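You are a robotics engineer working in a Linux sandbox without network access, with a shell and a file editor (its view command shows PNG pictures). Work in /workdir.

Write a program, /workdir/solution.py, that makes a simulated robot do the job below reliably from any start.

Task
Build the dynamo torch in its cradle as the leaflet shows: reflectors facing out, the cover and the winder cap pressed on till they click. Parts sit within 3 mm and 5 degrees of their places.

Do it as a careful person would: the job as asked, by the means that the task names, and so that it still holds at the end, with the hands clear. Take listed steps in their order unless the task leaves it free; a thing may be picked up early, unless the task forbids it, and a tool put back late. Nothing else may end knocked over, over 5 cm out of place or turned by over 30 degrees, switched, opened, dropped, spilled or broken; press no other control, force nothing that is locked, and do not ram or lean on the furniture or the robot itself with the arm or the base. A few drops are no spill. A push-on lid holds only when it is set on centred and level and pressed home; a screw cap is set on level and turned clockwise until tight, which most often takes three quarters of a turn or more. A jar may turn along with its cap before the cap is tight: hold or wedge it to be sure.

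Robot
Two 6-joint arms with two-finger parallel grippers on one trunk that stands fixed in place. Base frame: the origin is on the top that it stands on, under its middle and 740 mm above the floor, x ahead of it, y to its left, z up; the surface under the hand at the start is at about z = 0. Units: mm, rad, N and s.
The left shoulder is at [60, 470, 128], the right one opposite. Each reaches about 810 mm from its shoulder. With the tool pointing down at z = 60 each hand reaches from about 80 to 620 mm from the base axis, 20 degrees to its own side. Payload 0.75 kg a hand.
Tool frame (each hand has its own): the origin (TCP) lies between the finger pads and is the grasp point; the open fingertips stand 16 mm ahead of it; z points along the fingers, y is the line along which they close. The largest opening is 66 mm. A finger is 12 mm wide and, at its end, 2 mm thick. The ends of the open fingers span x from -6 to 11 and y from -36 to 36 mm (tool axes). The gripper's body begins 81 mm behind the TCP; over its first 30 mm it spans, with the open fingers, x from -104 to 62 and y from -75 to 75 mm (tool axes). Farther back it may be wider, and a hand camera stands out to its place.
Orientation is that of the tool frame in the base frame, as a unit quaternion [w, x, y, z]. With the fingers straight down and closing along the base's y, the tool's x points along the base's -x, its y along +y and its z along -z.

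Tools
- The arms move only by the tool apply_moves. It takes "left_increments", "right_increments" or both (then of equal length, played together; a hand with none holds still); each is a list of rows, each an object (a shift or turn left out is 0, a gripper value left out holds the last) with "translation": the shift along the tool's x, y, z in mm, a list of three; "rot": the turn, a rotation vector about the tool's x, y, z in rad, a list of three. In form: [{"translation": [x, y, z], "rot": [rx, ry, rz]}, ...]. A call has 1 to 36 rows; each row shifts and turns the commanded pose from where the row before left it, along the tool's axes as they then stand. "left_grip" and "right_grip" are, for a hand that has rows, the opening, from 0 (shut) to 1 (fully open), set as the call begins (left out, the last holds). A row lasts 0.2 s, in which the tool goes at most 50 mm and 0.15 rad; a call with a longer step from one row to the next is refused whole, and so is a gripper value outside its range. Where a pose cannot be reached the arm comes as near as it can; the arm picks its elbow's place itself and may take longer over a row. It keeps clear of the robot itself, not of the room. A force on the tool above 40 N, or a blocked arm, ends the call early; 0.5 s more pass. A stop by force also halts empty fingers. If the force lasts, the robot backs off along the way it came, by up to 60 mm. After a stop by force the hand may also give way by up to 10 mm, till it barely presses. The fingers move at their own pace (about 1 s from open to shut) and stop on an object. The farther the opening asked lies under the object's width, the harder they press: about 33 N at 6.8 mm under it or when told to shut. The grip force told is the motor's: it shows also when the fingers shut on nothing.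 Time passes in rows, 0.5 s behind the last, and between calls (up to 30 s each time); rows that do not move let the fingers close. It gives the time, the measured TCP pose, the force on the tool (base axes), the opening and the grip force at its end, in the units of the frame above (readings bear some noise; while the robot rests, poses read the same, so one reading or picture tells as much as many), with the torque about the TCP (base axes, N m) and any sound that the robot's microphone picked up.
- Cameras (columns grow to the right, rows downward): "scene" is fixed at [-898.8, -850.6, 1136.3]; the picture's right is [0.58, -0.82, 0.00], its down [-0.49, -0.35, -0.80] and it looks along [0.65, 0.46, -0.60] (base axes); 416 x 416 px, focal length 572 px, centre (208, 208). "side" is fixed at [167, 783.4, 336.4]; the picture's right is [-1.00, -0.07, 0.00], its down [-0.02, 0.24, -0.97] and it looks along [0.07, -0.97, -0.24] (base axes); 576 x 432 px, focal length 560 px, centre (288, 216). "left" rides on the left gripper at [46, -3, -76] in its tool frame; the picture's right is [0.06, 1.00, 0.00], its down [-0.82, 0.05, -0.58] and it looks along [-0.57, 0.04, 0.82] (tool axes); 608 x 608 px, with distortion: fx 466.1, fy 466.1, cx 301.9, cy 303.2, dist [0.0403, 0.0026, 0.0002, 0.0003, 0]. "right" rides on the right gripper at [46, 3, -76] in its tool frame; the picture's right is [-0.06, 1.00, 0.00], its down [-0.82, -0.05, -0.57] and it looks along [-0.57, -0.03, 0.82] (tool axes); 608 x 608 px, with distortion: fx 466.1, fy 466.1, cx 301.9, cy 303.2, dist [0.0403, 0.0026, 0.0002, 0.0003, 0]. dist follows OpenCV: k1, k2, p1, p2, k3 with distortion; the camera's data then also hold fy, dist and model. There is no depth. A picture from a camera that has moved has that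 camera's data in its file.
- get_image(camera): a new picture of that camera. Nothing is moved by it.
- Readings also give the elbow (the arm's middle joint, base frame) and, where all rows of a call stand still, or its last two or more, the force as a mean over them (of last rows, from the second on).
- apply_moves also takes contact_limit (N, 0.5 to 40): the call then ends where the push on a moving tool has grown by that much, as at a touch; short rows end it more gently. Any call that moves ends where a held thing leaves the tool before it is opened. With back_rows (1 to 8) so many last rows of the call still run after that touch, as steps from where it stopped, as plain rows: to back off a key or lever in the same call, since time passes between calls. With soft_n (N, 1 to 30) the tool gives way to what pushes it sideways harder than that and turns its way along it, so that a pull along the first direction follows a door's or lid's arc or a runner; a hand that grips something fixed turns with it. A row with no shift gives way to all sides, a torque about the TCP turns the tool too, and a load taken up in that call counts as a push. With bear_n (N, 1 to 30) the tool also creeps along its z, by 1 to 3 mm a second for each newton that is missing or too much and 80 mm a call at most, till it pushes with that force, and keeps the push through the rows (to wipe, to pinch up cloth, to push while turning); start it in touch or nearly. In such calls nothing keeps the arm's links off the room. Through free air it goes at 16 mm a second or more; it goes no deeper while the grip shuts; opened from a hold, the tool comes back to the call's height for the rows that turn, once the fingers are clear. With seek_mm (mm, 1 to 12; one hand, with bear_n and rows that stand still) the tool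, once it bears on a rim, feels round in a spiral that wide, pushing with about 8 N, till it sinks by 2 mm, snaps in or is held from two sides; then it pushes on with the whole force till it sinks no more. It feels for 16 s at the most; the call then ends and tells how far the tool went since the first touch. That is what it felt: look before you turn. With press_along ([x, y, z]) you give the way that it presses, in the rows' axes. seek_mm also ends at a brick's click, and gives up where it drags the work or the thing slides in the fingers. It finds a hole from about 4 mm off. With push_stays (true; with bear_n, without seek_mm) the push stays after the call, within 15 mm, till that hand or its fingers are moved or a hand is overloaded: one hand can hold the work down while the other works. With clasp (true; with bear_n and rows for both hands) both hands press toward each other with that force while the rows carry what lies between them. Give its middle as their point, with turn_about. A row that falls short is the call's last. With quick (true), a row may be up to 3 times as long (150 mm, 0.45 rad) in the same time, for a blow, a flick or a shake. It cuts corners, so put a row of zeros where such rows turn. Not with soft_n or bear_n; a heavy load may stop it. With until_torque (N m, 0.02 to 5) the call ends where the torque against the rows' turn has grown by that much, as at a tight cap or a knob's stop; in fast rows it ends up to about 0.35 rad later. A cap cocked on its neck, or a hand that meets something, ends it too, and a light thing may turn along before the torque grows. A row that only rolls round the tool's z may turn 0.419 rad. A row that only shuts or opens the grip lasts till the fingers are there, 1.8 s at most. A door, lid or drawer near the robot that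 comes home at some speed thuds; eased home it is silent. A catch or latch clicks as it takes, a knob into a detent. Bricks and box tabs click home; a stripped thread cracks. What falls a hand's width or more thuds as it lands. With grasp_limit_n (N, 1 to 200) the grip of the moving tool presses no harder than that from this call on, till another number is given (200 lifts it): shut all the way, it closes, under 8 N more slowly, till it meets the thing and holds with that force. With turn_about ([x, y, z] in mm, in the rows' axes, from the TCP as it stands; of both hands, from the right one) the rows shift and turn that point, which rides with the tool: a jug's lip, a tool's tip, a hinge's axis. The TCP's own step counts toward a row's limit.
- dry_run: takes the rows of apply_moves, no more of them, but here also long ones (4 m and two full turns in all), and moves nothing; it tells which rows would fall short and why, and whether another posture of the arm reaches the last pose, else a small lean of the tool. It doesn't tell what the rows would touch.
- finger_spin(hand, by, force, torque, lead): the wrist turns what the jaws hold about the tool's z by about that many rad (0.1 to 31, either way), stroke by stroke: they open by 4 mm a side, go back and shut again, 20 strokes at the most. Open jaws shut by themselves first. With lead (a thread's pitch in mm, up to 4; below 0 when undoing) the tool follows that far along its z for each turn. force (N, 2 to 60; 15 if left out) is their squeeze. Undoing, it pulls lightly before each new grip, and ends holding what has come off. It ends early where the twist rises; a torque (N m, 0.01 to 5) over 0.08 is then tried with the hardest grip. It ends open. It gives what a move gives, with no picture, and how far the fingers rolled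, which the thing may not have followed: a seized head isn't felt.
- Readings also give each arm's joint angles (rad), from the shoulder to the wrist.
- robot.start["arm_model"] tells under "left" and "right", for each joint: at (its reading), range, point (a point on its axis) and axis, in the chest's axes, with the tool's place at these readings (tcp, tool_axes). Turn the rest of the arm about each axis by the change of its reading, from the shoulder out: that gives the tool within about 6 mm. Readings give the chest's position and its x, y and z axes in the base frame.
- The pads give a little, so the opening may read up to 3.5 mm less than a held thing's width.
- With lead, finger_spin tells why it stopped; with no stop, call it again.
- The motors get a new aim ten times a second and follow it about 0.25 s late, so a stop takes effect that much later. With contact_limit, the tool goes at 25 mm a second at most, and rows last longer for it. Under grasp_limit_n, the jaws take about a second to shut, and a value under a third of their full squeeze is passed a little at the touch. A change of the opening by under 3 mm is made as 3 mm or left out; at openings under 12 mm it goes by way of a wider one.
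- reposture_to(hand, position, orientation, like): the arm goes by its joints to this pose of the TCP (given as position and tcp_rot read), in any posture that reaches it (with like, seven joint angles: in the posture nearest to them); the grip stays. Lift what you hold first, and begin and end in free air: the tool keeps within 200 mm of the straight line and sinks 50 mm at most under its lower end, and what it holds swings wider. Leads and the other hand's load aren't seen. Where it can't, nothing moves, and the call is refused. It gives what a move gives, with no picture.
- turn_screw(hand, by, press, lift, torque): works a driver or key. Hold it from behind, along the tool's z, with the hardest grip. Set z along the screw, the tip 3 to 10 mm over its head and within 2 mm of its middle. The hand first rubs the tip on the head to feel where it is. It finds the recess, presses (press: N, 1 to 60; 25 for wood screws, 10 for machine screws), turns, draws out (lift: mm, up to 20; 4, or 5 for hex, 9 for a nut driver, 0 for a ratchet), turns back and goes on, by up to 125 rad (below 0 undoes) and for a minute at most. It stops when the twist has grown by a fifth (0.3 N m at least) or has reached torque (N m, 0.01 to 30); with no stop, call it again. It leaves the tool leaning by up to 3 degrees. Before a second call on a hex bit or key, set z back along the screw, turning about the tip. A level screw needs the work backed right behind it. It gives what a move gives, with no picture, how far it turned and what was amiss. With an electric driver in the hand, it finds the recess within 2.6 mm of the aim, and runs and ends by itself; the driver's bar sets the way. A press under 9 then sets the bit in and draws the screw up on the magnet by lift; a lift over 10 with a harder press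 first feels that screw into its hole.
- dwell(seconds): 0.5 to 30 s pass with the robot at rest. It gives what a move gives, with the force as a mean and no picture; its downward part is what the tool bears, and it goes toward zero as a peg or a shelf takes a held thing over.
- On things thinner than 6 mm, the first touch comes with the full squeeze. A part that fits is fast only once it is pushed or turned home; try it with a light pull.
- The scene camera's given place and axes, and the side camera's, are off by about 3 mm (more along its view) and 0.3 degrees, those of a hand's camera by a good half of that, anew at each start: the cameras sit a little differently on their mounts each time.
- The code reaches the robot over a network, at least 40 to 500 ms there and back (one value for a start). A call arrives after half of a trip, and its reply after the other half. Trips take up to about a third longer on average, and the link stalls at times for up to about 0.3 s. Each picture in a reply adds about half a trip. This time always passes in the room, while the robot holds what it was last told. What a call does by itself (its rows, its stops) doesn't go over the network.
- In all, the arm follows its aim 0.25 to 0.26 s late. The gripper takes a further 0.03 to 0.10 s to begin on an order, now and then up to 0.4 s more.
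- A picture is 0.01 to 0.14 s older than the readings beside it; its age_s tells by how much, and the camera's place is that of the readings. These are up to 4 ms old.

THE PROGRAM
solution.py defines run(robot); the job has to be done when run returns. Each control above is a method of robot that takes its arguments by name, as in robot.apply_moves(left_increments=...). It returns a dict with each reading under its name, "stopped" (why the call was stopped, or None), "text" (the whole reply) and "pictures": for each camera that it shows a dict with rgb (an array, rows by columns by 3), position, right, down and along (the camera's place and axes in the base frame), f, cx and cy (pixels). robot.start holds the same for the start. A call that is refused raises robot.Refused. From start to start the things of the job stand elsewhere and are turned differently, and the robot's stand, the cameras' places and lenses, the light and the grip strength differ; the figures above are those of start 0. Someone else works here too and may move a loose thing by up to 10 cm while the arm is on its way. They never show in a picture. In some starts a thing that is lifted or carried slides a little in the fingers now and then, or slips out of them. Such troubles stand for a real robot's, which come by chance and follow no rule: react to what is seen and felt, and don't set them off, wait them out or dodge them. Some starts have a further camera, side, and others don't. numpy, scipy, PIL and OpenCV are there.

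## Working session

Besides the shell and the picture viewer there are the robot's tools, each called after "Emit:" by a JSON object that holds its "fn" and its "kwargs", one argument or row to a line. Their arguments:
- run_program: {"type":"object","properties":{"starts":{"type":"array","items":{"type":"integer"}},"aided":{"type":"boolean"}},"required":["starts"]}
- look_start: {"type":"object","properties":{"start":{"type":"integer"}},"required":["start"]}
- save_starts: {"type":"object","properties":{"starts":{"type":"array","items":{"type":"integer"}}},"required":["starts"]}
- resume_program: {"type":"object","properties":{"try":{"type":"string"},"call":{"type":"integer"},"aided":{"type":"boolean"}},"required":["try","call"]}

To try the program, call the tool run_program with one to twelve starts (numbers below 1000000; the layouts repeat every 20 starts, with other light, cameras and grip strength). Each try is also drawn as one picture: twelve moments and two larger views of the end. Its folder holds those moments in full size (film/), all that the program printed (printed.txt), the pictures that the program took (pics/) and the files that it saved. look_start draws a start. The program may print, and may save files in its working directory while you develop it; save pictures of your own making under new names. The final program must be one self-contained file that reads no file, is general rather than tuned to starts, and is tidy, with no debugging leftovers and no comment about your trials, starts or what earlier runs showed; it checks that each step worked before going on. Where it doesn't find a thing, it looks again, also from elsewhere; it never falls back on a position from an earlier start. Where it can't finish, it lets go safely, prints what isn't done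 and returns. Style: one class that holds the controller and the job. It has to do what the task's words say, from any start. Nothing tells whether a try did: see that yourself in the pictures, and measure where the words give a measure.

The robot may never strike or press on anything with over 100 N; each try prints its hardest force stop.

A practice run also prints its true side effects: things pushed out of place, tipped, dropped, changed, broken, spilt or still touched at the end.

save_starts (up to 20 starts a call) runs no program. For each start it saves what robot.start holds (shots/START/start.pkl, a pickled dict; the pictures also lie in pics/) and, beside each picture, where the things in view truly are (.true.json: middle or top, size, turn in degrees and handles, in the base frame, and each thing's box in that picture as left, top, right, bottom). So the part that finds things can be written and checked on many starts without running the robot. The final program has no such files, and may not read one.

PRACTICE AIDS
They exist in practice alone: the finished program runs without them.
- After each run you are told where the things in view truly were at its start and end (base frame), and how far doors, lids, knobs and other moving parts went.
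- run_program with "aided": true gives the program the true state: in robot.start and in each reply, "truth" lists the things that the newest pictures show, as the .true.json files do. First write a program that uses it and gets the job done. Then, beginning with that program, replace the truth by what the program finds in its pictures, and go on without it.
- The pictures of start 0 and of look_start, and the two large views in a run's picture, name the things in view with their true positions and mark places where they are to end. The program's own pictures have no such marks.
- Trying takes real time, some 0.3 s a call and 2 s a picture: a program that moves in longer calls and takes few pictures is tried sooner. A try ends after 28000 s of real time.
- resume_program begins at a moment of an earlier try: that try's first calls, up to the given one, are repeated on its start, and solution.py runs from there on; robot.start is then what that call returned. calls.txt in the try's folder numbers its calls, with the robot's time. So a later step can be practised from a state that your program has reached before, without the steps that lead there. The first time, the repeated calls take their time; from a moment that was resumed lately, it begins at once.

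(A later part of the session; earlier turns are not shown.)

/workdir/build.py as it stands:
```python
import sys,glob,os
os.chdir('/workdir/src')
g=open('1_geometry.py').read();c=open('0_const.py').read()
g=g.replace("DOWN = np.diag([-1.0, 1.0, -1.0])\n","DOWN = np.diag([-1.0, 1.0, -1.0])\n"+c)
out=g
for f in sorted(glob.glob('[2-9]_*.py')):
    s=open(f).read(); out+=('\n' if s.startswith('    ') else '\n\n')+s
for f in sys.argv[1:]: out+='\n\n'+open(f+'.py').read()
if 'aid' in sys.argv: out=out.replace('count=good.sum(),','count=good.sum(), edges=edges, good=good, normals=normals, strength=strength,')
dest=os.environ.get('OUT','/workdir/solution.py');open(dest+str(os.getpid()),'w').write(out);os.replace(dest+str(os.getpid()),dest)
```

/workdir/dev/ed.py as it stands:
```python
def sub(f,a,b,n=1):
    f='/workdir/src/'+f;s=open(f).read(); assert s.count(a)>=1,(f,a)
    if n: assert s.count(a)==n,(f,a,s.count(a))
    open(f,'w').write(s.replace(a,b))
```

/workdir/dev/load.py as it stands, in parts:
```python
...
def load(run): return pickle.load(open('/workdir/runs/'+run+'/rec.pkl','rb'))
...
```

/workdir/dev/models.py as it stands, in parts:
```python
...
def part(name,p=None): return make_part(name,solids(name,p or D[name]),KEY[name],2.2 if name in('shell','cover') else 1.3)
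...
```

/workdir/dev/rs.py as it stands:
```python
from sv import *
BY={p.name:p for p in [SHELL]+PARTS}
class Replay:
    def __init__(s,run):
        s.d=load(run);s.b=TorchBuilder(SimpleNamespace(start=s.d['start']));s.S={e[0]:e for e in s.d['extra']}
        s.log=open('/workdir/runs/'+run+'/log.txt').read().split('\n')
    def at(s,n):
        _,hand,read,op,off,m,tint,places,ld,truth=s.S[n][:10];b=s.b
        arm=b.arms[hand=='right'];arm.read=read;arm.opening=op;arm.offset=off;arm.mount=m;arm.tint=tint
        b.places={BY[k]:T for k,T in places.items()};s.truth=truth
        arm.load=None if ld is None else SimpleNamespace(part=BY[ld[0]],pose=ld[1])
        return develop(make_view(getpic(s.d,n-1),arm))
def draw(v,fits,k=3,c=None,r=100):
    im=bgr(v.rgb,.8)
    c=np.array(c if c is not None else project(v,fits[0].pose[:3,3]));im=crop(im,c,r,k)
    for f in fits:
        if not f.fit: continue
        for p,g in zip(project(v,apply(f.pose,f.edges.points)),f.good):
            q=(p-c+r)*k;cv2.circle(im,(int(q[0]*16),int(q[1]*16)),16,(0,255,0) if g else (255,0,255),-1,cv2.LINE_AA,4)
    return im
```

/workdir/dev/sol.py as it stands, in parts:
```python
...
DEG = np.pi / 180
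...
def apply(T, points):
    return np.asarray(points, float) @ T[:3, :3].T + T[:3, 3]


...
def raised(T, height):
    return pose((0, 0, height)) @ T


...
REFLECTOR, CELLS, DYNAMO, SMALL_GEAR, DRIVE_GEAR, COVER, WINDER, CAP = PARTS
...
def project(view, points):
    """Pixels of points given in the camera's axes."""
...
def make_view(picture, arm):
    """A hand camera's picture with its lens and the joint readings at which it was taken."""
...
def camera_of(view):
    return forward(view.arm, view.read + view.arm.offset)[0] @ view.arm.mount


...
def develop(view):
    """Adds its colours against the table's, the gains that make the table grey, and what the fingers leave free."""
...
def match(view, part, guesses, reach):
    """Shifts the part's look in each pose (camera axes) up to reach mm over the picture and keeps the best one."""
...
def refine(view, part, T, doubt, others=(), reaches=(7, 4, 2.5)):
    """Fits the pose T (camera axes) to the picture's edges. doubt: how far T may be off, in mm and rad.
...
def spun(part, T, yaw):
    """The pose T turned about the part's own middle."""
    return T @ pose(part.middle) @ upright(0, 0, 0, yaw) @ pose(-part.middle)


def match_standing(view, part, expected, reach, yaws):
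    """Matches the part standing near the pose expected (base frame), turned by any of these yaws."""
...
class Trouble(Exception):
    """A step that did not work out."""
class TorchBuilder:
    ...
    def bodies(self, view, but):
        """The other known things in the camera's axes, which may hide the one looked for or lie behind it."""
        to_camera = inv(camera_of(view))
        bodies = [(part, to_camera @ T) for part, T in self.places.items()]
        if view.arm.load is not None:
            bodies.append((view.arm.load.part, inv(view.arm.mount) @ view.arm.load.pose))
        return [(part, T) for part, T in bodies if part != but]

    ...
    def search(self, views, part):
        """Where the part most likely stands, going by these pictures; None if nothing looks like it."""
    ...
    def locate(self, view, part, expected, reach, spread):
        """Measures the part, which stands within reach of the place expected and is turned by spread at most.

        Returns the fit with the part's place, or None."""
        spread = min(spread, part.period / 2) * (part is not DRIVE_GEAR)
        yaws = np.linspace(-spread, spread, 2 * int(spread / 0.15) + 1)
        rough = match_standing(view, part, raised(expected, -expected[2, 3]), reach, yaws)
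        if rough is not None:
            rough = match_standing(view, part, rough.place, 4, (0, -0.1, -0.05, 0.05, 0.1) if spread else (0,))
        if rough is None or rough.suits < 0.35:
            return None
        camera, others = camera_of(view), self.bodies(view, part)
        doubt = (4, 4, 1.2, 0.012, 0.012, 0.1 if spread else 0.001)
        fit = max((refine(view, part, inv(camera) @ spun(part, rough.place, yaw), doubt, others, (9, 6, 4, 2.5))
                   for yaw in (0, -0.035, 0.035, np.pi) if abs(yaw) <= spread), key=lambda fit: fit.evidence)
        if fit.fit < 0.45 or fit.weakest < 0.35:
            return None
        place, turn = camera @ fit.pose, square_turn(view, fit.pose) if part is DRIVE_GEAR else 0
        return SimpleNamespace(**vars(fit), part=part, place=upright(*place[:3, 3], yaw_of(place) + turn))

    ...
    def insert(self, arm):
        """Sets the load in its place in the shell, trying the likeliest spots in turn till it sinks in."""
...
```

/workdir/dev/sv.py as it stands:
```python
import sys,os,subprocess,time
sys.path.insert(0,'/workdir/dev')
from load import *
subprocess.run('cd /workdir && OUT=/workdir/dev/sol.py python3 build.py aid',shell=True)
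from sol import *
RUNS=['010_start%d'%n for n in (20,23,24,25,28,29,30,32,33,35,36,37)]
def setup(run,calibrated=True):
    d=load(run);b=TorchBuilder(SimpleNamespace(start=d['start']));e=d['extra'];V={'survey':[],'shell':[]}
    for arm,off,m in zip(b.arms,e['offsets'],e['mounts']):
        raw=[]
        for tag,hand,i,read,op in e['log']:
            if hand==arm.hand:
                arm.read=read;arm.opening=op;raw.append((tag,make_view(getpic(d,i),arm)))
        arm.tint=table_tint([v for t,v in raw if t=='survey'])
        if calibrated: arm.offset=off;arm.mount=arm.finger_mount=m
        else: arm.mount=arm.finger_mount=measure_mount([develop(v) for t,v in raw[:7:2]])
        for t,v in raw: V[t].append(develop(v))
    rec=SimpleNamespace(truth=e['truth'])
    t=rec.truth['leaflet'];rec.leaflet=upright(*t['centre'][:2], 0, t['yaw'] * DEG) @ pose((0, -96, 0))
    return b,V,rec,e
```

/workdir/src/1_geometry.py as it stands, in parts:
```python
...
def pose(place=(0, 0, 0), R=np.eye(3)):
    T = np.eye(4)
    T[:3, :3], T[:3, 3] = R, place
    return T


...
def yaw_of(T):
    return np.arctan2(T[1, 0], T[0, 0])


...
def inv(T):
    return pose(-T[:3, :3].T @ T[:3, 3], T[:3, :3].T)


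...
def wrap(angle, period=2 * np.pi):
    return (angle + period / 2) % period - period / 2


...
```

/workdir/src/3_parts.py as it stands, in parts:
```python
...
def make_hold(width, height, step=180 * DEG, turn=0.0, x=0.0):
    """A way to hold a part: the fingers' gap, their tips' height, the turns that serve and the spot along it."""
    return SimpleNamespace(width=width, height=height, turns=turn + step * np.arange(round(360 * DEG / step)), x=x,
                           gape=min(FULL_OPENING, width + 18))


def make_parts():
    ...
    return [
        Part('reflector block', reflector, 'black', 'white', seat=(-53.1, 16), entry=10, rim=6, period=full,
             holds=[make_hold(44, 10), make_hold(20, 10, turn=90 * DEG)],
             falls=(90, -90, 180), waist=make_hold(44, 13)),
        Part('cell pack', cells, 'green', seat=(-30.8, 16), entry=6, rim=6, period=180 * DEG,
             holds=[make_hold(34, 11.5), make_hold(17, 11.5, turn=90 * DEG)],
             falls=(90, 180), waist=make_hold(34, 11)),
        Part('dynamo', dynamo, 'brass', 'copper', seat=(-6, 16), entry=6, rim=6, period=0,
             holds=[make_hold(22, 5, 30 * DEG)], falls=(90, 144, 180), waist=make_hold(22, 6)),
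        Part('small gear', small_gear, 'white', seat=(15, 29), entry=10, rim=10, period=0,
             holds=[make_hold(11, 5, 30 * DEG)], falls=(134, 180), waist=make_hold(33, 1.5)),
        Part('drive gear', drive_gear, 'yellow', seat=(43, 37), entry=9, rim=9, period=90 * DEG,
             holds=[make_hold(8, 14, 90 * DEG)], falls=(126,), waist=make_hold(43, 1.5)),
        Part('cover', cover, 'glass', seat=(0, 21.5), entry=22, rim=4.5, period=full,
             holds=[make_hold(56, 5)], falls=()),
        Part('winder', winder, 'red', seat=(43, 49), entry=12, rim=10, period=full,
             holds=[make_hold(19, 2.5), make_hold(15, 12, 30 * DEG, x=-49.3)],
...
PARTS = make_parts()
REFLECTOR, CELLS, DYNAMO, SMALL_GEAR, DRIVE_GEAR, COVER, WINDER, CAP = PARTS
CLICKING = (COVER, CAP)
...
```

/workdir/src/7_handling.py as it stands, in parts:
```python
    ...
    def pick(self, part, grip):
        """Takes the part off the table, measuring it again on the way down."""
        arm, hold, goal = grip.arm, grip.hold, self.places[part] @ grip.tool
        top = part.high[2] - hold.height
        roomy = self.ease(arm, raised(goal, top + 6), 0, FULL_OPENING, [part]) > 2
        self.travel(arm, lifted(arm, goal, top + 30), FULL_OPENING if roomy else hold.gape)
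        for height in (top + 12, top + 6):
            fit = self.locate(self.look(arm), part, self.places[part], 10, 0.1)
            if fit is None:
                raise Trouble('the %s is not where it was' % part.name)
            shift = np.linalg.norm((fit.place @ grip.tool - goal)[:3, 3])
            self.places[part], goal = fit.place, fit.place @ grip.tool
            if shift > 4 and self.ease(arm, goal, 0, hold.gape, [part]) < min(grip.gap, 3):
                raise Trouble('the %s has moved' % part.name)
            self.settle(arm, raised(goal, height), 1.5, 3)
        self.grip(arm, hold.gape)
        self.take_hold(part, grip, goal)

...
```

```bash
cd /workdir; python3 - <<'E'
import cv2,numpy as np,json
ims=[]
for n in (210,214,221,228,266,380):
    im=cv2.imread('runs/032_start911625/pics/%03d_left.png'%n)[130:430,150:450];im=cv2.resize(im,None,fx=1.6,fy=1.6,interpolation=cv2.INTER_CUBIC)
    cv2.putText(im,str(n),(5,20),0,.7,(255,255,255),2);ims.append(im)
cv2.imwrite('pics/t.png',np.vstack([np.hstack(ims[:3]),np.hstack(ims[3:])]))
for n in (214,221,228,234,243,252,260,266,277,287,295,380,411,421,447,455): print(n,json.load(open('runs/032_start911625/pics/%03d_left.json'%n))['position'],end='; ')
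E
```

```text
214 [367.9, 21.7, 138.7]; 221 [367.5, 23.3, 114.8]; 228 [367.6, 23.9, 115.3]; 234 [367.5, 23.4, 115.1]; 243 [367.1, 25.6, 115.2]; 252 [367.6, 24.6, 115.2]; 260 [366.4, 23.1, 115.0]; 266 [367.1, 22.8, 114.8]; 277 [366.6, 25.2, 115.4]; 287 [367.3, 25.5, 115.1]; 295 [367.9, 21.9, 116.7]; 380 [365.7, 29.7, 118.2]; 411 [367.4, 22.3, 143.3]; 421 [367.5, 24.3, 115.4]; 447 [369.7, 0.8, 158.2]; 455 [371.2, -0.5, 128.6]; 
```

View /workdir/pics/t.png

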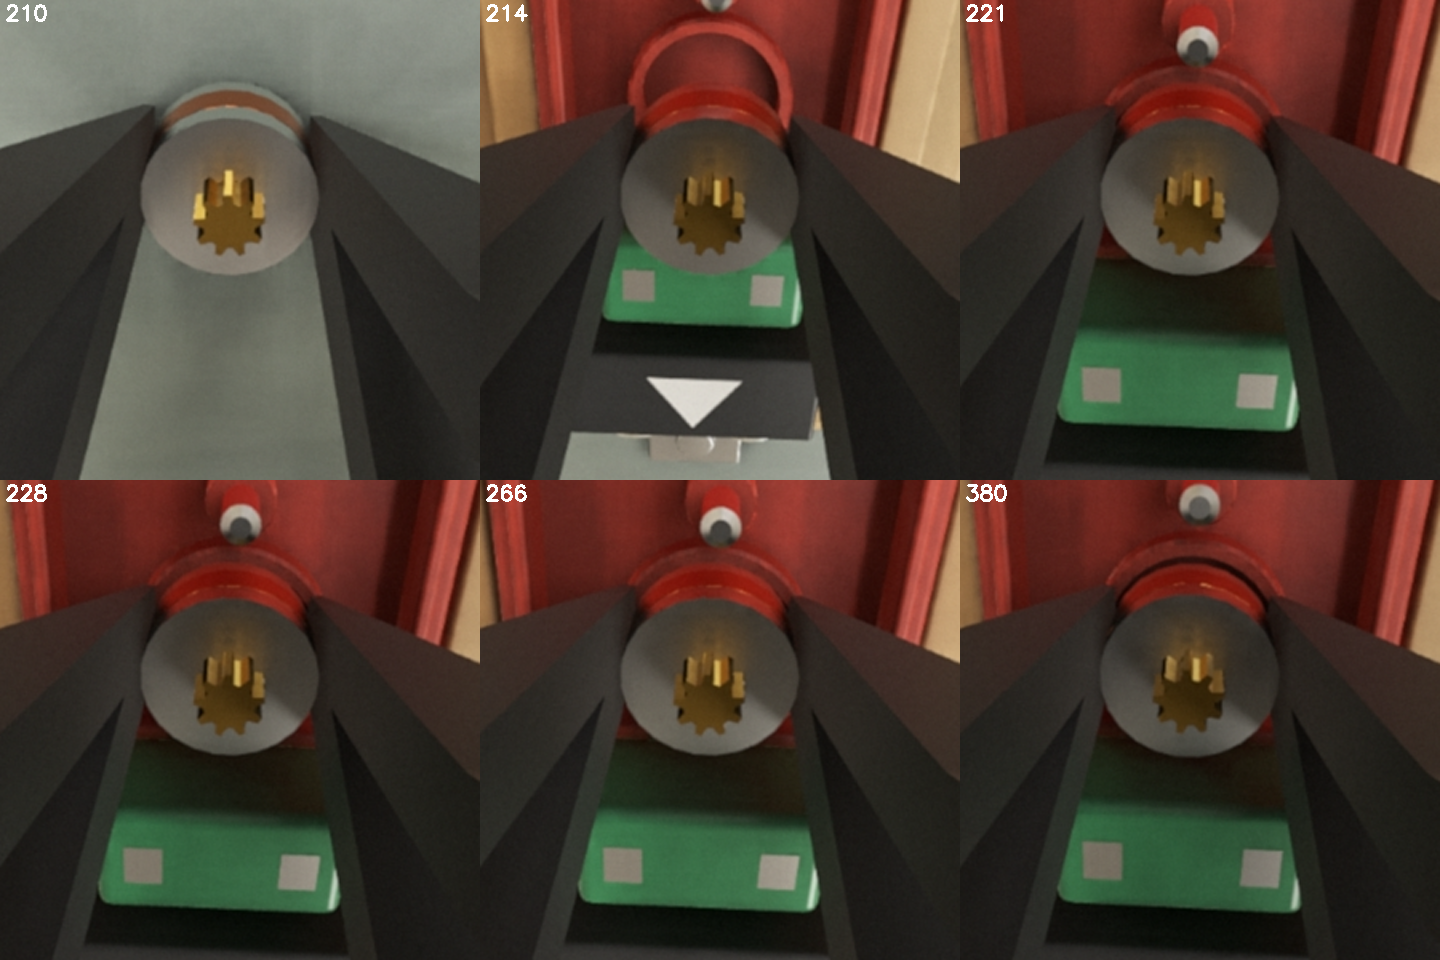

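```bash
cd /workdir/dev; cat > t19.py <<'E'
from rs import *
import json
R=Replay('033_start911625');v0=R.at(159);b=R.b;arm=v0.arm;L=arm.load.pose.copy()
def view(n):
    p=json.load(open('/workdir/runs/032_start911625/pics/%03d_left.json'%n));p['rgb']=cv2.imread('/workdir/runs/032_start911625/pics/%03d_left.png'%n)[:,:,::-1].copy()
    return develop(make_view(p,arm))
ims=[]
for n in (210,214,221):
    v=view(n);o=b.bodies(v,DYNAMO);print(n);res={}
    for x,z in product((-4,-2,0,2,4),(-5,-2.5,0,2.5)):
        f=refine(v,DYNAMO,inv(arm.mount)@pose((x,0,z))@L,(1.2,.3,2,.005,.03,.015),o)
        res[tuple((arm.mount@f.pose)[[0,2],3].round(0).tolist())]=f
    top=sorted(res,key=lambda k:-res[k].fit)[:5]
    for k in top: f=res[k];print('  ',(arm.mount@f.pose)[:3,3].round(1),'fit %.2f n %d ev %d'%(f.fit,f.count,f.evidence))
    ims.append(np.hstack([draw(v,[res[k]],3,(293,265),70) for k in top[:3]]))
cv2.imwrite('/workdir/pics/t.png',np.vstack(ims[:2]))
arm.load=None
for n in (199,202,204):
    arm.opening=66;v=view(n);f=b.locate(v,DYNAMO,pose((473,86,0)),10,.1);print(n,f.place[:3,3],f.fit)
v=view(210);print((camera_of(v)@inv(arm.mount))[:3,3])
E
python3 t19.py
```

```text
210
   [ 1.3  0.1 17.1] fit 0.85 n 62 ev 99
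   [-0.3  0.1 22. ] fit 0.62 n 47 ev 35
   [-1.3  0.  24.4] fit 0.49 n 38 ev 3
   [-1.   0.2 20.4] fit 0.46 n 35 ev -37
   [-1.1  0.2 20.6] fit 0.45 n 34 ev -30
214
   [ 1.6  0.  16.8] fit 0.75 n 55 ev 60
   [ 1.4  0.  17.1] fit 0.74 n 54 ev 59
   [ 0.   0.1 21.3] fit 0.57 n 43 ev -5
   [-1.5  0.  21.2] fit 0.45 n 34 ev -46
   [-1.3  0.2 24.6] fit 0.44 n 34 ev -29
221
   [ 1.3  0.  17. ] fit 0.70 n 45 ev 45
   [-1.4  0.1 21.1] fit 0.60 n 34 ev 11
   [-1.8  0.  21.6] fit 0.60 n 34 ev 15
   [ 2.2  0.1 17.6] fit 0.46 n 30 ev -37
   [-0.2  0.2 21.8] fit 0.46 n 26 ev -25
199 [473.05  86.53  -0.07] 0.8055555555555556
202 [473.29  86.09  -0.46] 0.7878787878787878
204 [473.04  86.21  -0.35] 0.7547169811320755
[474.31  87.48  16.7 ]
```

View /workdir/pics/t.png

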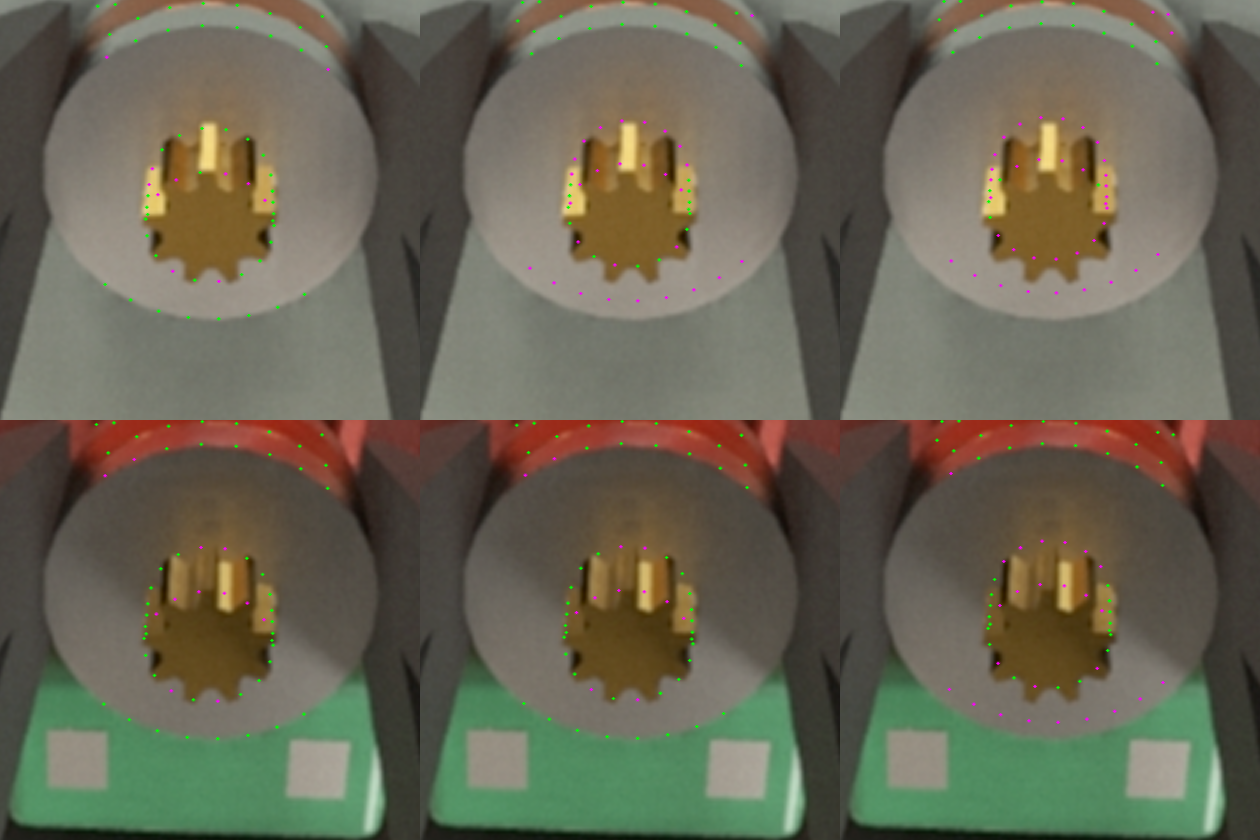

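```bash
cd /workdir/dev; cat > st6.py <<'E'
import glob,re,sys,numpy as np
H={'reflector block':10,'cell pack':11.5,'dynamo':5,'small gear':5,'drive gear':14,'cover':5,'winder':2.5,'winder cap':2.5}
Z={k:[] for k in H};D=[]
for g in sys.argv[1:]:
  for f in glob.glob('/workdir/runs/%s/log.txt'%g):
    p=None;z=None;name=None;low=None
    for l in open(f):
        m=re.search(r'== plan (.*) (left|right) gap \S+ hold (\d) lean (\d+) (.*)',l)
        if m: p=m[1] if m[3]=='0' and m[4]=='0' else None; name=m[1] if not m[5].strip() else None
        m=re.search(r'lower .* to \[(.*?)\]',l)
        if m: low=float(m[1].split()[2])
        m=re.search(r'load fit .*? \[(.*?)\]',l)
        if m:
            z0=z;z=float(m[1].split()[2])-16
            if p: Z[p].append(z-H[p]);p=None
            if low is not None and name=='dynamo': D.append((z,low-(z-z0)))
            low=None
for k,v in Z.items(): print(k,len(v),np.percentile(v,[0,2,10,50,90,98,100]).round(1))
D=np.array(sorted(D));print(D[:10].round(1).tolist(),D[D[:,1]>2].round(1).tolist())
E
python3 st6.py '019_*' '02[0-57]_*' '030_*' '033_*'; cd ..; grep -n "" runs/032_start911625/calls.txt | sed -n 204,212p
```

```text
reflector block 77 [-3.6 -2.7 -1.   0.1  1.   1.6  2.1]
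cell pack 76 [-2.1 -1.9 -1.3 -0.2  0.7  1.2  1.4]
dynamo 70 [-3.2 -1.6 -1.3  0.3  1.1  1.6  1.9]
small gear 74 [-3.7 -2.7 -1.8  0.4  1.1  1.4  1.5]
drive gear 81 [-4.1 -1.  -0.5  0.6  1.4  1.5  1.7]
cover 96 [-1.2 -1.1 -0.5  2.5  3.7  4.   4.2]
winder 81 [-2.9 -2.6 -1.3  0.1  1.   1.5  1.5]
winder cap 76 [-3.  -2.6 -1.   0.4  1.1  1.5  1.5]
[[1.5, 2.8], [1.9, 2.3], [2.9, 0.6], [3.0, 0.6], [3.0, 1.1], [3.5, 0.5], [3.5, 0.5], [3.5, 0.1], [3.5, 0.4], [3.5, 1.1]] [[1.5, 2.8], [1.9, 2.3]]
204:204 340.6 s apply_moves
205:205 341.8 s apply_moves
206:206 343.1 s apply_moves
207:207 344.3 s apply_moves
208:208 344.6 s get_image
209:209 346.4 s apply_moves
210:210 347.4 s apply_moves
211:211 348.5 s apply_moves
212:212 349.5 s apply_moves
```

```bash
cd /workdir/dev; cat > st7.py <<'E'
import glob,re,sys,numpy as np,pickle
H={'reflector block':10,'cell pack':11.5,'dynamo':5,'small gear':5,'drive gear':14,'cover':5,'winder':2.5,'winder cap':2.5}
for g in sys.argv[1:]:
  for f in glob.glob('/workdir/runs/%s/log.txt'%g):
    p=None
    for l in open(f):
        m=re.search(r'== plan (.*) (left|right) gap \S+ hold (\d) lean (\d+) (.*)',l)
        if m: p=m[1] if m[3]=='0' and m[4]=='0' else None; hand=m[2]
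        m=re.search(r'(\d+) +load fit .*? \[(.*?)\]',l)
        if m and p:
            e=float(m[2].split()[2])-16-H[p];n=int(m[1])
            if e<-2.3:
                try: C=pickle.load(open(f.replace('log.txt','rec.pkl'),'rb'))['calls']
                except FileNotFoundError: p=None;continue
                z=C[n-1][2][hand+'_position'][2]
                print(f[14:29],p[:7],'%.1f'%e,' '.join('%s%.1f'%('P' if c[0]=='get_image' else 'G' if hand+'_grip' in c[1] else 'm',c[2][hand+'_position'][2]-z+e) for c in C[n-8:n]))
            p=None
E
python3 st7.py '019_*' '02[0-57]_*' '030_*' '033_*'
```

```text
Traceback (most recent call last):
  File "/workdir/dev/st7.py", line 15, in <module>
    z=C[n-1][2][hand+'_position'][2]
      ~~~~~~~~~^^^^^^^^^^^^^^^^^^
KeyError: 'left_position'
```

```bash
cd /workdir/dev; sed -i "s/z=C\[n-1\]/z=C[n-2]/; s/for c in C\[n-8:n\]/for c in C[n-9:n] if c[0]!='get_image'/" st7.py; python3 st7.py '019_*' '02[0-57]_*' '030_*' '033_*'
```

```text
020_start125/lo winder -2.4 m17.0 m14.0 G11.7 m-19.4 G-20.7 m-2.4
023_start77306/ reflect -3.1 m14.5 m5.9 G3.0 m-14.0 m-15.4 G-19.0 m-3.1
020_start127/lo winder  -2.6 m1.7 m-5.0 G-5.4 m-18.9 G-21.8 m-2.6
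020_start120/lo small g -3.7 G-1.6 m-13.9 m-14.1 m-14.1 m-14.1 m-17.0 G-18.6 m-3.7
021_start256/lo winder  -2.5 m4.5 m-1.3 G-3.6 m-16.6 G-19.3 m-2.5
024_start567833 drive g -4.1 m-2.9 m0.4 G3.5 m-18.4 m-22.3 G-22.2 m-4.1
027_start990196 winder  -2.4 m20.9 m14.5 G14.4 m3.1 m-1.4 G-2.4
024_start55564/ reflect -3.6 m5.1 G2.0 m-15.4 m-17.2 m-17.7 G-20.5 m-3.6
024_start55564/ dynamo -3.2 m9.7 m3.7 G3.1 m-16.2 m-16.4 G-18.5 m-3.2
024_start345691 small g -2.7 m0.9 m4.6 m-3.7 G-5.2 m-16.9 G-19.7 m-2.7
024_start61785/ small g -2.3 m-0.2 m-5.8 G-6.8 m-20.7 G-22.0 m-2.3
022_start109/lo winder -2.7 m18.8 m14.7 G12.7 m-15.4 G-18.3 m-2.7
020_start124/lo winder  -3.0 m5.0 m-0.7 G-3.0 m-16.3 G-18.8 m-3.0
033_start492844 small g -2.7 m14.1 G14.1 m0.3 m-0.7 m-0.8 m-3.0 G-2.7
033_start911625 winder -2.9 m30.5 m35.3 m31.5 m30.5 G30.5 m0.1 G-2.9
```

```bash
cd /workdir/dev; python3 - <<'E'
import glob,re,numpy as np
S={}
for g in ['019_*','02[0-57]_*','033_*']:
  for f in glob.glob('/workdir/runs/%s/log.txt'%g):
    z=None
    for l in open(f):
        m=re.search(r'== plan (.*) (left|right)',l)
        if m: p=m[1];z=None
        m=re.search(r'load fit .*? \[(.*?)\]',l)
        if m:
            z0,z=z,float(m[1].split()[2])
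            if z0 and z-z0>1.5: S.setdefault(p,[]).append(round(z-z0,1))
print(S)
E
python3 - <<'E'
import sys;sys.path.insert(0,'/workdir/dev')
from rs import *
import sol
R=Replay('033_start492844');ims=[]
for n in (444,446):
    v=R.at(n);b=R.b;F=[];r0=sol.refine
    def rr(*a,**k): F.append(r0(*a,**k));return F[-1]
    sol.refine=rr;b.locate(v,WINDER,b.places[WINDER],10,.1);sol.refine=r0
    print([(round(f.fit,2),round(f.weakest,2),int(f.evidence)) for f in F])
    f=max(F,key=lambda f:f.evidence);ims.append(draw(v,[f],2,project(v,apply(f.pose,WINDER.middle)),180))
cv2.imwrite('/workdir/pics/t.png',np.hstack(ims))
E
```

```text
{'reflector block': [2.6, 2.9, 2.5], 'cell pack': [1.7, 1.9, 1.6, 1.9], 'drive gear': [5.2, 4.7], 'cover': [4.9, 3.7, 5.7, 6.8, 5.0, 3.9, 5.8, 4.1, 4.3], 'winder cap': [2.3], 'small gear': [3.0]}
[(np.float64(0.65), np.float64(0.77), 153), (np.float64(0.65), np.float64(0.77), 153), (np.float64(0.63), np.float64(0.77), 153)]
[(np.float64(0.5), np.float64(0.2), -38), (np.float64(0.48), np.float64(0.17), -52), (np.float64(0.5), np.float64(0.2), -38)]
```

View /workdir/pics/t.png

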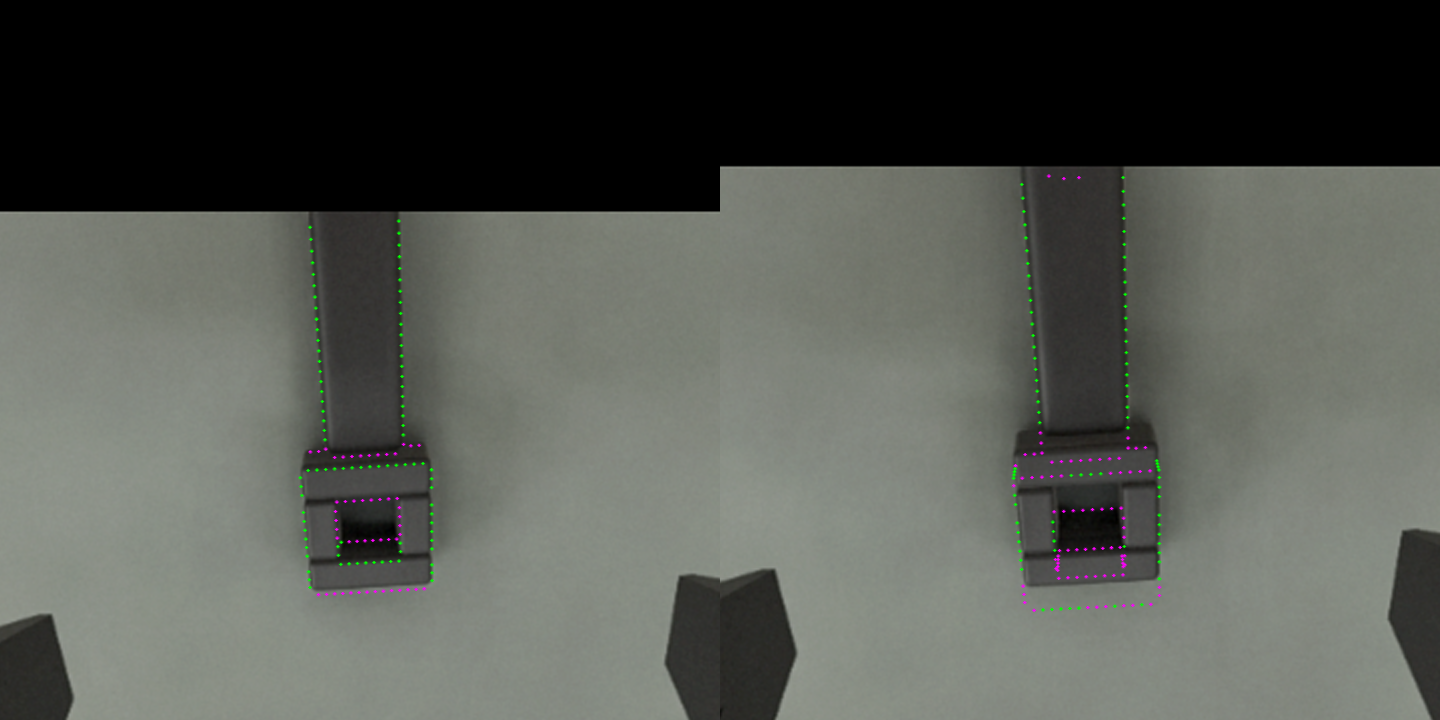

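```bash
cd /workdir/dev; cp sol.py sol_e.py; python3 - <<'E'
from ed import sub
sub('6_seeing.py',"""        fit = max((refine(view, part, inv(camera) @ spun(part, rough.place, yaw), doubt, others, (9, 6, 4, 2.5))
                   for yaw in (0, -0.035, 0.035, np.pi) if abs(yaw) <= spread), key=lambda fit: fit.evidence)
""","""        guesses = [spun(part, rough.place, yaw) for yaw in (0, -0.035, 0.035, np.pi) if abs(yaw) <= spread] + [expected]
        fit = max((refine(view, part, inv(camera) @ T, doubt, others, (9, 6, 4, 2.5)) for T in guesses),
                  key=lambda fit: fit.evidence)
""")
sub('6_seeing.py',"""        rough = match_standing(view, part, raised(expected, -expected[2, 3]), reach, yaws)
""","""        expected = raised(expected, -expected[2, 3])
        rough = match_standing(view, part, expected, reach, yaws)
""")
sub('7_handling.py',"""            if fit is None:
                raise Trouble('the %s is not where it was' % part.name)""","""            if fit is None:
                arm.failures.append(goal)
                raise Trouble('the %s does not show where it was' % part.name)""")
sub('3_parts.py',"make_hold(22, 5, 30 * DEG)","make_hold(22, 6, 30 * DEG)")
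sub('3_parts.py',"REFLECTOR, CELLS, DYNAMO, SMALL_GEAR, DRIVE_GEAR, COVER, WINDER, CAP = PARTS","REFLECTOR, CELLS, DYNAMO, SMALL_GEAR, DRIVE_GEAR, COVER, WINDER, CAP = PARTS")
E
cat > t20.py <<'E'
from rs import *
import sys,re,glob
D={}
for run in sorted(os.path.basename(r) for g in sys.argv[1:] for r in glob.glob('/workdir/runs/'+g)):
    R=Replay(run);b=R.b;seen=set()
    for l in R.log:
        m=re.match(r'\s*(\d+) locate (.*?) (True|False)',l)
        if not m or 'tip' in l or m[1] in seen: continue
        seen.add(m[1]);p=BY[m[2]];v=R.at(int(m[1]));mid=apply(b.places[p],p.middle)
        far=np.linalg.norm(camera_of(v)[:3,3]-mid)>163
        f=b.locate(v,p,pose(mid-p.middle),25,np.pi) if far else b.locate(v,p,b.places[p],10,.1)
        if (f is not None)!=(m[3]=='True'): print('DIFF',run,l[:60],f and round(f.fit,2))
        elif f:
            old=np.array(re.findall(r'\[(.*?)\]',l)[1].split(),float);D.setdefault(p.name,[]).append(np.linalg.norm(old[:2]-f.place[:2,3]))
print({k:(len(v),np.percentile(v,[90,100]).round(2).tolist()) for k,v in D.items()})
E
(python3 t20.py '033_*' '027_*' & python3 t20.py '025_*' '024_start[1-5]*'; wait)
```

```text
DIFF 033_start492844  446 locate winder False suits 0.91 T [214.0, -298.0, 13.0]  0.66
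DIFF 033_start492844  454 locate winder False suits 0.91 T [214.0, -298.0, 13.0]  0.66
{'reflector block': (33, [0.01, 0.01]), 'cell pack': (39, [0.01, 0.39]), 'dynamo': (33, [0.01, 0.02]), 'small gear': (33, [0.01, 0.02]), 'drive gear': (43, [0.02, 0.03]), 'cover': (48, [0.01, 1.54]), 'winder': (38, [0.01, 0.04]), 'winder cap': (45, [0.01, 0.07])}
{'reflector block': (44, [0.01, 0.03]), 'cell pack': (42, [0.01, 0.02]), 'dynamo': (36, [0.01, 0.02]), 'small gear': (43, [0.01, 0.01]), 'drive gear': (42, [0.01, 0.02]), 'cover': (42, [0.42, 1.4]), 'winder': (40, [0.01, 0.32]), 'winder cap': (42, [0.01, 0.01])}
```

```bash
cd /workdir/dev; cat > t21.py <<'E'
from rs import *
import sys,re,glob,sol
D={};r0=sol.refine;F=[]
def rr(*a,**k): F.append(r0(*a,**k));return F[-1]
sol.refine=rr
for run in sorted(r.split('/')[3] for g in sys.argv[1:] for r in glob.glob('/workdir/runs/'+g+'/rec.pkl')):
    R=Replay(run);b=R.b;seen=set()
    for l in R.log:
        m=re.match(r'\s*(\d+) locate (cover|reflector block) (True)',l)
        if not m or 'tip' in l or m[1] in seen: continue
        seen.add(m[1]);p=BY[m[2]];v=R.at(int(m[1]));mid=apply(b.places[p],p.middle)
        if np.linalg.norm(camera_of(v)[:3,3]-mid)<170: continue
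        F.clear();f=b.locate(v,p,pose(mid-p.middle),25,np.pi)
        if f is None: print('NONE',run,l[:50]);continue
        old=int(re.search(r'\] (-?\d+) ',l)[1]);d=abs(wrap(yaw_of(f.place)-old*DEG))/DEG
        if d>3: print('YAW',run,l[:50],d)
        o=[g.evidence for g in F if g.fit and abs(wrap(yaw_of(camera_of(v)@g.pose)-yaw_of(f.place)))>2.8]
        D.setdefault(p.name,[]).append(f.evidence-max(o,default=-999))
print({k:(len(v),np.sort(v)[:6].tolist(),np.median(v)) for k,v in D.items()})
E
(python3 t21.py '03[03]_*' '027_*' '02[01]_*' & python3 t21.py '02[2345]_*'; wait)
```

```text
{'reflector block': (39, [73, 172, 179, 198, 209, 210], np.float64(304.0)), 'cover': (40, [108, 122, 134, 139, 148, 149], np.float64(160.0))}
{'reflector block': (44, [102, 145, 176, 179, 199, 199], np.float64(320.5)), 'cover': (47, [135, 139, 146, 146, 151, 152], np.float64(160.0))}
```

```bash
cd /workdir; python3 build.py && python3 -c "import solution" && awk 'length>120{print FILENAME": "FNR}' solution.py; cp solution.py old/final_f.py; cp -r src old/src_f
```

```text
(no output)
```

Emit:
{"fn": "run_program", "kwargs": {
  "starts": [571168,107929,602830,262451,14752,914733,228254,428975]
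}}

```text
start 571168: the program ran to its end; ended at 909 s after 516 calls; force stops 0; side effects: none; picture: runs/034_start571168/film.png
truly, at the start (base frame, mm): reflector block middle [147.0, -56.0, 13.0], turned -161.0 degrees; cell pack middle [342.0, 193.0, 11.0], turned 179.0 degrees; dynamo middle [117.0, 230.0, 9.0], turned -149.0 degrees; small gear middle [361.0, 128.0, 7.0], turned -77.0 degrees; drive gear middle [122.0, 29.0, 15.0], turned -75.0 degrees; torch winder middle [371.0, 53.0, 13.0], turned -85.0 degrees; torch cover middle [240.0, -228.0, 13.0], turned -154.0 degrees; winder cap middle [231.0, 237.0, 6.0], turned -69.0 degrees; torch shell middle [256.0, 89.0, 29.0], turned -82.0 degrees; leaflet middle [533.0, 7.0, 133.0], turned -78.0 degrees
truly, at the end (base frame, mm): reflector block middle [250.0, 142.0, 29.0], turned -82.0 degrees; cell pack middle [253.0, 119.0, 27.0], turned 98.0 degrees; dynamo middle [256.0, 95.0, 25.0], turned -50.0 degrees; small gear middle [259.0, 75.0, 36.0], turned -68.0 degrees; drive gear middle [263.0, 47.0, 52.0], turned 8.0 degrees; torch winder middle [260.0, 71.0, 62.0], turned -82.0 degrees; torch cover middle [257.0, 89.0, 35.0], turned -82.0 degrees; winder cap middle [263.0, 47.0, 67.0], turned 29.0 degrees; parts bin middle [616.0, -407.0, 63.0], turned 8.0 degrees; torch shell middle [257.0, 89.0, 29.0], turned -82.0 degrees
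The torch is built.

start 107929: the program ran to its end; ended at 843 s after 481 calls; force stops 0; side effects: none; picture: runs/034_start107929/film.png
truly, at the start (base frame, mm): reflector block middle [129.0, 96.0, 13.0], turned 4.0 degrees; cell pack middle [229.0, 365.0, 11.0], turned -52.0 degrees; dynamo middle [352.0, 310.0, 9.0], turned 72.0 degrees; small gear middle [434.0, 325.0, 7.0], turned 12.0 degrees; drive gear middle [145.0, -159.0, 15.0], turned -66.0 degrees; torch winder middle [220.0, 83.0, 13.0], turned 82.0 degrees; torch cover middle [462.0, -277.0, 13.0], turned 20.0 degrees; winder cap middle [365.0, -164.0, 6.0], turned -172.0 degrees; torch shell middle [348.0, 13.0, 29.0], turned -84.0 degrees; leaflet middle [533.0, 38.0, 133.0], turned -82.0 degrees
truly, at the end (base frame, mm): reflector block middle [343.0, 67.0, 29.0], turned -84.0 degrees; cell pack middle [345.0, 44.0, 27.0], turned 96.0 degrees; dynamo middle [348.0, 19.0, 25.0], turned 171.0 degrees; small gear middle [350.0, -1.0, 36.0], turned 48.0 degrees; drive gear middle [353.0, -29.0, 52.0], turned -174.0 degrees; torch winder middle [350.0, -5.0, 62.0], turned -84.0 degrees; torch cover middle [349.0, 13.0, 35.0], turned -84.0 degrees; winder cap middle [353.0, -29.0, 67.0], turned 110.0 degrees; parts bin middle [691.0, -495.0, 63.0], turned 6.0 degrees
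Setback: the right arm was stopped: the winder is not in the fingers.
Setback: the fingers have no good hold of the winder.
The torch is built.

start 602830: the program ran to its end; ended at 757 s after 501 calls; force stops 0; side effects: none; picture: runs/034_start602830/film.png
truly, at the start (base frame, mm): reflector block middle [480.0, 44.0, 13.0], turned -47.0 degrees; cell pack middle [198.0, 119.0, 11.0], turned -102.0 degrees; dynamo middle [493.0, -45.0, 9.0], turned -133.0 degrees; small gear middle [304.0, 429.0, 7.0], turned 27.0 degrees; drive gear middle [151.0, -142.0, 15.0], turned -37.0 degrees; torch winder middle [438.0, -232.0, 13.0], turned 79.0 degrees; torch cover middle [338.0, -139.0, 13.0], turned 120.0 degrees; winder cap middle [218.0, 63.0, 6.0], turned 35.0 degrees; torch shell middle [368.0, 70.0, 29.0], turned -93.0 degrees; leaflet middle [644.0, 68.0, 133.0], turned -89.0 degrees; parts bin middle [627.0, -486.0, 63.0], turned -3.0 degrees
truly, at the end (base frame, mm): reflector block middle [371.0, 124.0, 29.0], turned -93.0 degrees; cell pack middle [369.0, 101.0, 27.0], turned -94.0 degrees; dynamo middle [368.0, 76.0, 25.0], turned -45.0 degrees; small gear middle [367.0, 55.0, 36.0], turned 110.0 degrees; drive gear middle [365.0, 27.0, 52.0], turned 87.0 degrees; torch winder middle [366.0, 51.0, 62.0], turned -93.0 degrees; torch cover middle [368.0, 70.0, 35.0], turned -94.0 degrees; winder cap middle [365.0, 27.0, 67.0], turned 122.0 degrees; parts bin middle [627.0, -486.0, 63.0], turned -3.0 degrees; torch shell middle [368.0, 70.0, 29.0], turned -93.0 degrees
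The torch is built.

start 262451: the program ran to its end; ended at 509 s after 361 calls; force stops 0; side effects: none; picture: runs/034_start262451/film.png
truly, at the start (base frame, mm): reflector block middle [289.0, 165.0, 13.0], turned -40.0 degrees; cell pack middle [186.0, 214.0, 11.0], turned -86.0 degrees; dynamo middle [237.0, -5.0, 9.0], turned -97.0 degrees; small gear middle [138.0, 100.0, 7.0], turned -60.0 degrees; drive gear middle [201.0, -134.0, 15.0], turned 77.0 degrees; torch winder middle [165.0, -283.0, 13.0], turned -116.0 degrees; torch cover middle [394.0, -300.0, 13.0], turned 137.0 degrees; winder cap middle [219.0, -269.0, 6.0], turned -112.0 degrees; torch shell middle [316.0, -59.0, 29.0], turned -95.0 degrees; leaflet middle [557.0, 31.0, 133.0], turned -81.0 degrees
truly, at the end (base frame, mm): reflector block middle [321.0, -5.0, 29.0], turned -95.0 degrees; cell pack middle [319.0, -28.0, 27.0], turned 85.0 degrees; dynamo middle [316.0, -52.0, 25.0], turned 167.0 degrees; small gear middle [315.0, -73.0, 36.0], turned -157.0 degrees; drive gear middle [312.0, -101.0, 52.0], turned -6.0 degrees; torch winder middle [315.0, -77.0, 62.0], turned -96.0 degrees; torch cover middle [316.0, -58.0, 35.0], turned -95.0 degrees; winder cap middle [312.0, -101.0, 67.0], turned 152.0 degrees; parts bin middle [553.0, -624.0, 63.0], turned -5.0 degrees; torch shell middle [316.0, -58.0, 29.0], turned -95.0 degrees
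The torch is built.

start 14752: the program ran to its end; ended at 643 s after 405 calls; force stops 0; side effects: none; picture: runs/034_start14752/film.png
truly, at the start (base frame, mm): reflector block middle [256.0, 235.0, 13.0], turned -3.0 degrees; cell pack middle [61.0, 168.0, 11.0], turned -140.0 degrees; dynamo middle [334.0, 191.0, 9.0], turned 10.0 degrees; small gear middle [295.0, 414.0, 7.0], turned 40.0 degrees; drive gear middle [163.0, -65.0, 15.0], turned 129.0 degrees; torch winder middle [68.0, -252.0, 13.0], turned -139.0 degrees; torch cover middle [330.0, -233.0, 13.0], turned 78.0 degrees; winder cap middle [201.0, -156.0, 6.0], turned 23.0 degrees; leaflet middle [471.0, 259.0, 133.0], turned -86.0 degrees; torch shell middle [214.0, 100.0, 29.0], turned -83.0 degrees; parts bin middle [568.0, -400.0, 63.0], turned 7.0 degrees
truly, at the end (base frame, mm): reflector block middle [208.0, 153.0, 29.0], turned -83.0 degrees; cell pack middle [210.0, 130.0, 27.0], turned -83.0 degrees; dynamo middle [214.0, 106.0, 25.0], turned 46.0 degrees; small gear middle [217.0, 85.0, 36.0], turned 76.0 degrees; drive gear middle [220.0, 57.0, 52.0], turned -173.0 degrees; torch winder middle [218.0, 80.0, 62.0], turned -84.0 degrees; torch cover middle [215.0, 100.0, 35.0], turned -83.0 degrees; winder cap middle [220.0, 57.0, 67.0], turned -60.0 degrees; leaflet middle [471.0, 259.0, 133.0], turned -86.0 degrees; parts bin middle [568.0, -400.0, 63.0], turned 7.0 degrees; insulating tape middle [436.0, 672.0, 10.0], turned -83.0 degrees; torch shell middle [215.0, 100.0, 29.0], turned -83.0 degrees
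The torch is built.

start 914733: the program ran to its end; ended at 645 s after 422 calls; force stops 0; side effects: none; picture: runs/034_start914733/film.png
truly, at the start (base frame, mm): reflector block middle [171.0, 377.0, 13.0], turned 6.0 degrees; cell pack middle [126.0, 98.0, 11.0], turned 154.0 degrees; dynamo middle [-3.0, 168.0, 9.0], turned -162.0 degrees; small gear middle [149.0, 22.0, 7.0], turned -45.0 degrees; drive gear middle [341.0, 15.0, 15.0], turned -9.0 degrees; torch winder middle [118.0, -89.0, 13.0], turned -168.0 degrees; torch cover middle [314.0, -212.0, 13.0], turned -110.0 degrees; winder cap middle [308.0, 116.0, 6.0], turned -127.0 degrees; torch shell middle [251.0, -12.0, 29.0], turned -79.0 degrees; leaflet middle [530.0, 23.0, 133.0], turned -77.0 degrees; insulating tape middle [433.0, 574.0, 10.0], turned -79.0 degrees
truly, at the end (base frame, mm): reflector block middle [241.0, 41.0, 29.0], turned -79.0 degrees; cell pack middle [246.0, 18.0, 27.0], turned -79.0 degrees; dynamo middle [250.0, -7.0, 25.0], turned -62.0 degrees; small gear middle [254.0, -27.0, 36.0], turned 67.0 degrees; drive gear middle [259.0, -54.0, 52.0], turned -79.0 degrees; torch winder middle [256.0, -31.0, 62.0], turned -79.0 degrees; torch cover middle [251.0, -12.0, 35.0], turned -79.0 degrees; winder cap middle [259.0, -54.0, 67.0], turned -56.0 degrees; insulating tape middle [433.0, 574.0, 10.0], turned -79.0 degrees; parts bin middle [639.0, -487.0, 63.0], turned 11.0 degrees
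Setback: the small gear does not show where it was.
The torch is built.

start 228254: the program ran to its end; ended at 678 s after 479 calls; force stops 0; side effects: none; picture: runs/034_start228254/film.png
truly, at the start (base frame, mm): reflector block middle [205.0, 141.0, 13.0], turned 132.0 degrees; cell pack middle [316.0, 345.0, 11.0], turned -40.0 degrees; dynamo middle [442.0, 245.0, 9.0], turned 83.0 degrees; small gear middle [405.0, 331.0, 7.0], turned 114.0 degrees; drive gear middle [446.0, 29.0, 15.0], turned -48.0 degrees; torch winder middle [112.0, -7.0, 13.0], turned -115.0 degrees; torch cover middle [369.0, -226.0, 13.0], turned -121.0 degrees; winder cap middle [207.0, 260.0, 6.0], turned 64.0 degrees; torch shell middle [348.0, 128.0, 29.0], turned -83.0 degrees; leaflet middle [587.0, 259.0, 133.0], turned -81.0 degrees
truly, at the end (base frame, mm): reflector block middle [342.0, 181.0, 29.0], turned -83.0 degrees; cell pack middle [345.0, 159.0, 27.0], turned 98.0 degrees; dynamo middle [348.0, 134.0, 25.0], turned 91.0 degrees; small gear middle [351.0, 113.0, 36.0], turned 152.0 degrees; drive gear middle [355.0, 85.0, 52.0], turned 8.0 degrees; torch winder middle [351.0, 109.0, 62.0], turned -82.0 degrees; torch cover middle [349.0, 128.0, 35.0], turned -83.0 degrees; winder cap middle [355.0, 85.0, 67.0], turned 162.0 degrees; leaflet middle [587.0, 259.0, 133.0], turned -81.0 degrees; torch shell middle [349.0, 128.0, 29.0], turned -83.0 degrees
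Setback: the fingers have no good hold of the drive gear.
The torch is built.

start 428975: the program ran to its end; ended at 564 s after 382 calls; force stops 0; side effects: none; picture: runs/034_start428975/film.png
truly, at the start (base frame, mm): reflector block middle [370.0, -183.0, 13.0], turned 49.0 degrees; cell pack middle [326.0, 123.0, 11.0], turned 154.0 degrees; dynamo middle [207.0, -6.0, 9.0], turned -148.0 degrees; small gear middle [130.0, -96.0, 7.0], turned 25.0 degrees; drive gear middle [330.0, -241.0, 15.0], turned 166.0 degrees; torch winder middle [276.0, -324.0, 13.0], turned 52.0 degrees; torch cover middle [152.0, -226.0, 13.0], turned 95.0 degrees; winder cap middle [421.0, -203.0, 6.0], turned -98.0 degrees; torch shell middle [274.0, -153.0, 29.0], turned -101.0 degrees; leaflet middle [563.0, -183.0, 133.0], turned -99.0 degrees; insulating tape middle [660.0, 323.0, 10.0], turned -101.0 degrees; parts bin middle [458.0, -738.0, 63.0], turned -11.0 degrees
truly, at the end (base frame, mm): reflector block middle [284.0, -100.0, 29.0], turned -101.0 degrees; cell pack middle [280.0, -122.0, 27.0], turned 79.0 degrees; dynamo middle [275.0, -147.0, 25.0], turned 112.0 degrees; small gear middle [271.0, -167.0, 36.0], turned -77.0 degrees; drive gear middle [266.0, -195.0, 52.0], turned -101.0 degrees; torch winder middle [271.0, -172.0, 62.0], turned -101.0 degrees; torch cover middle [274.0, -153.0, 35.0], turned -101.0 degrees; winder cap middle [266.0, -195.0, 67.0], turned 12.0 degrees; torch shell middle [274.0, -153.0, 29.0], turned -101.0 degrees; parts bin middle [458.0, -738.0, 63.0], turned -11.0 degrees; leaflet middle [563.0, -183.0, 133.0], turned -99.0 degrees; insulating tape middle [660.0, 323.0, 10.0], turned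 -101.0 degrees
The torch is built.
```

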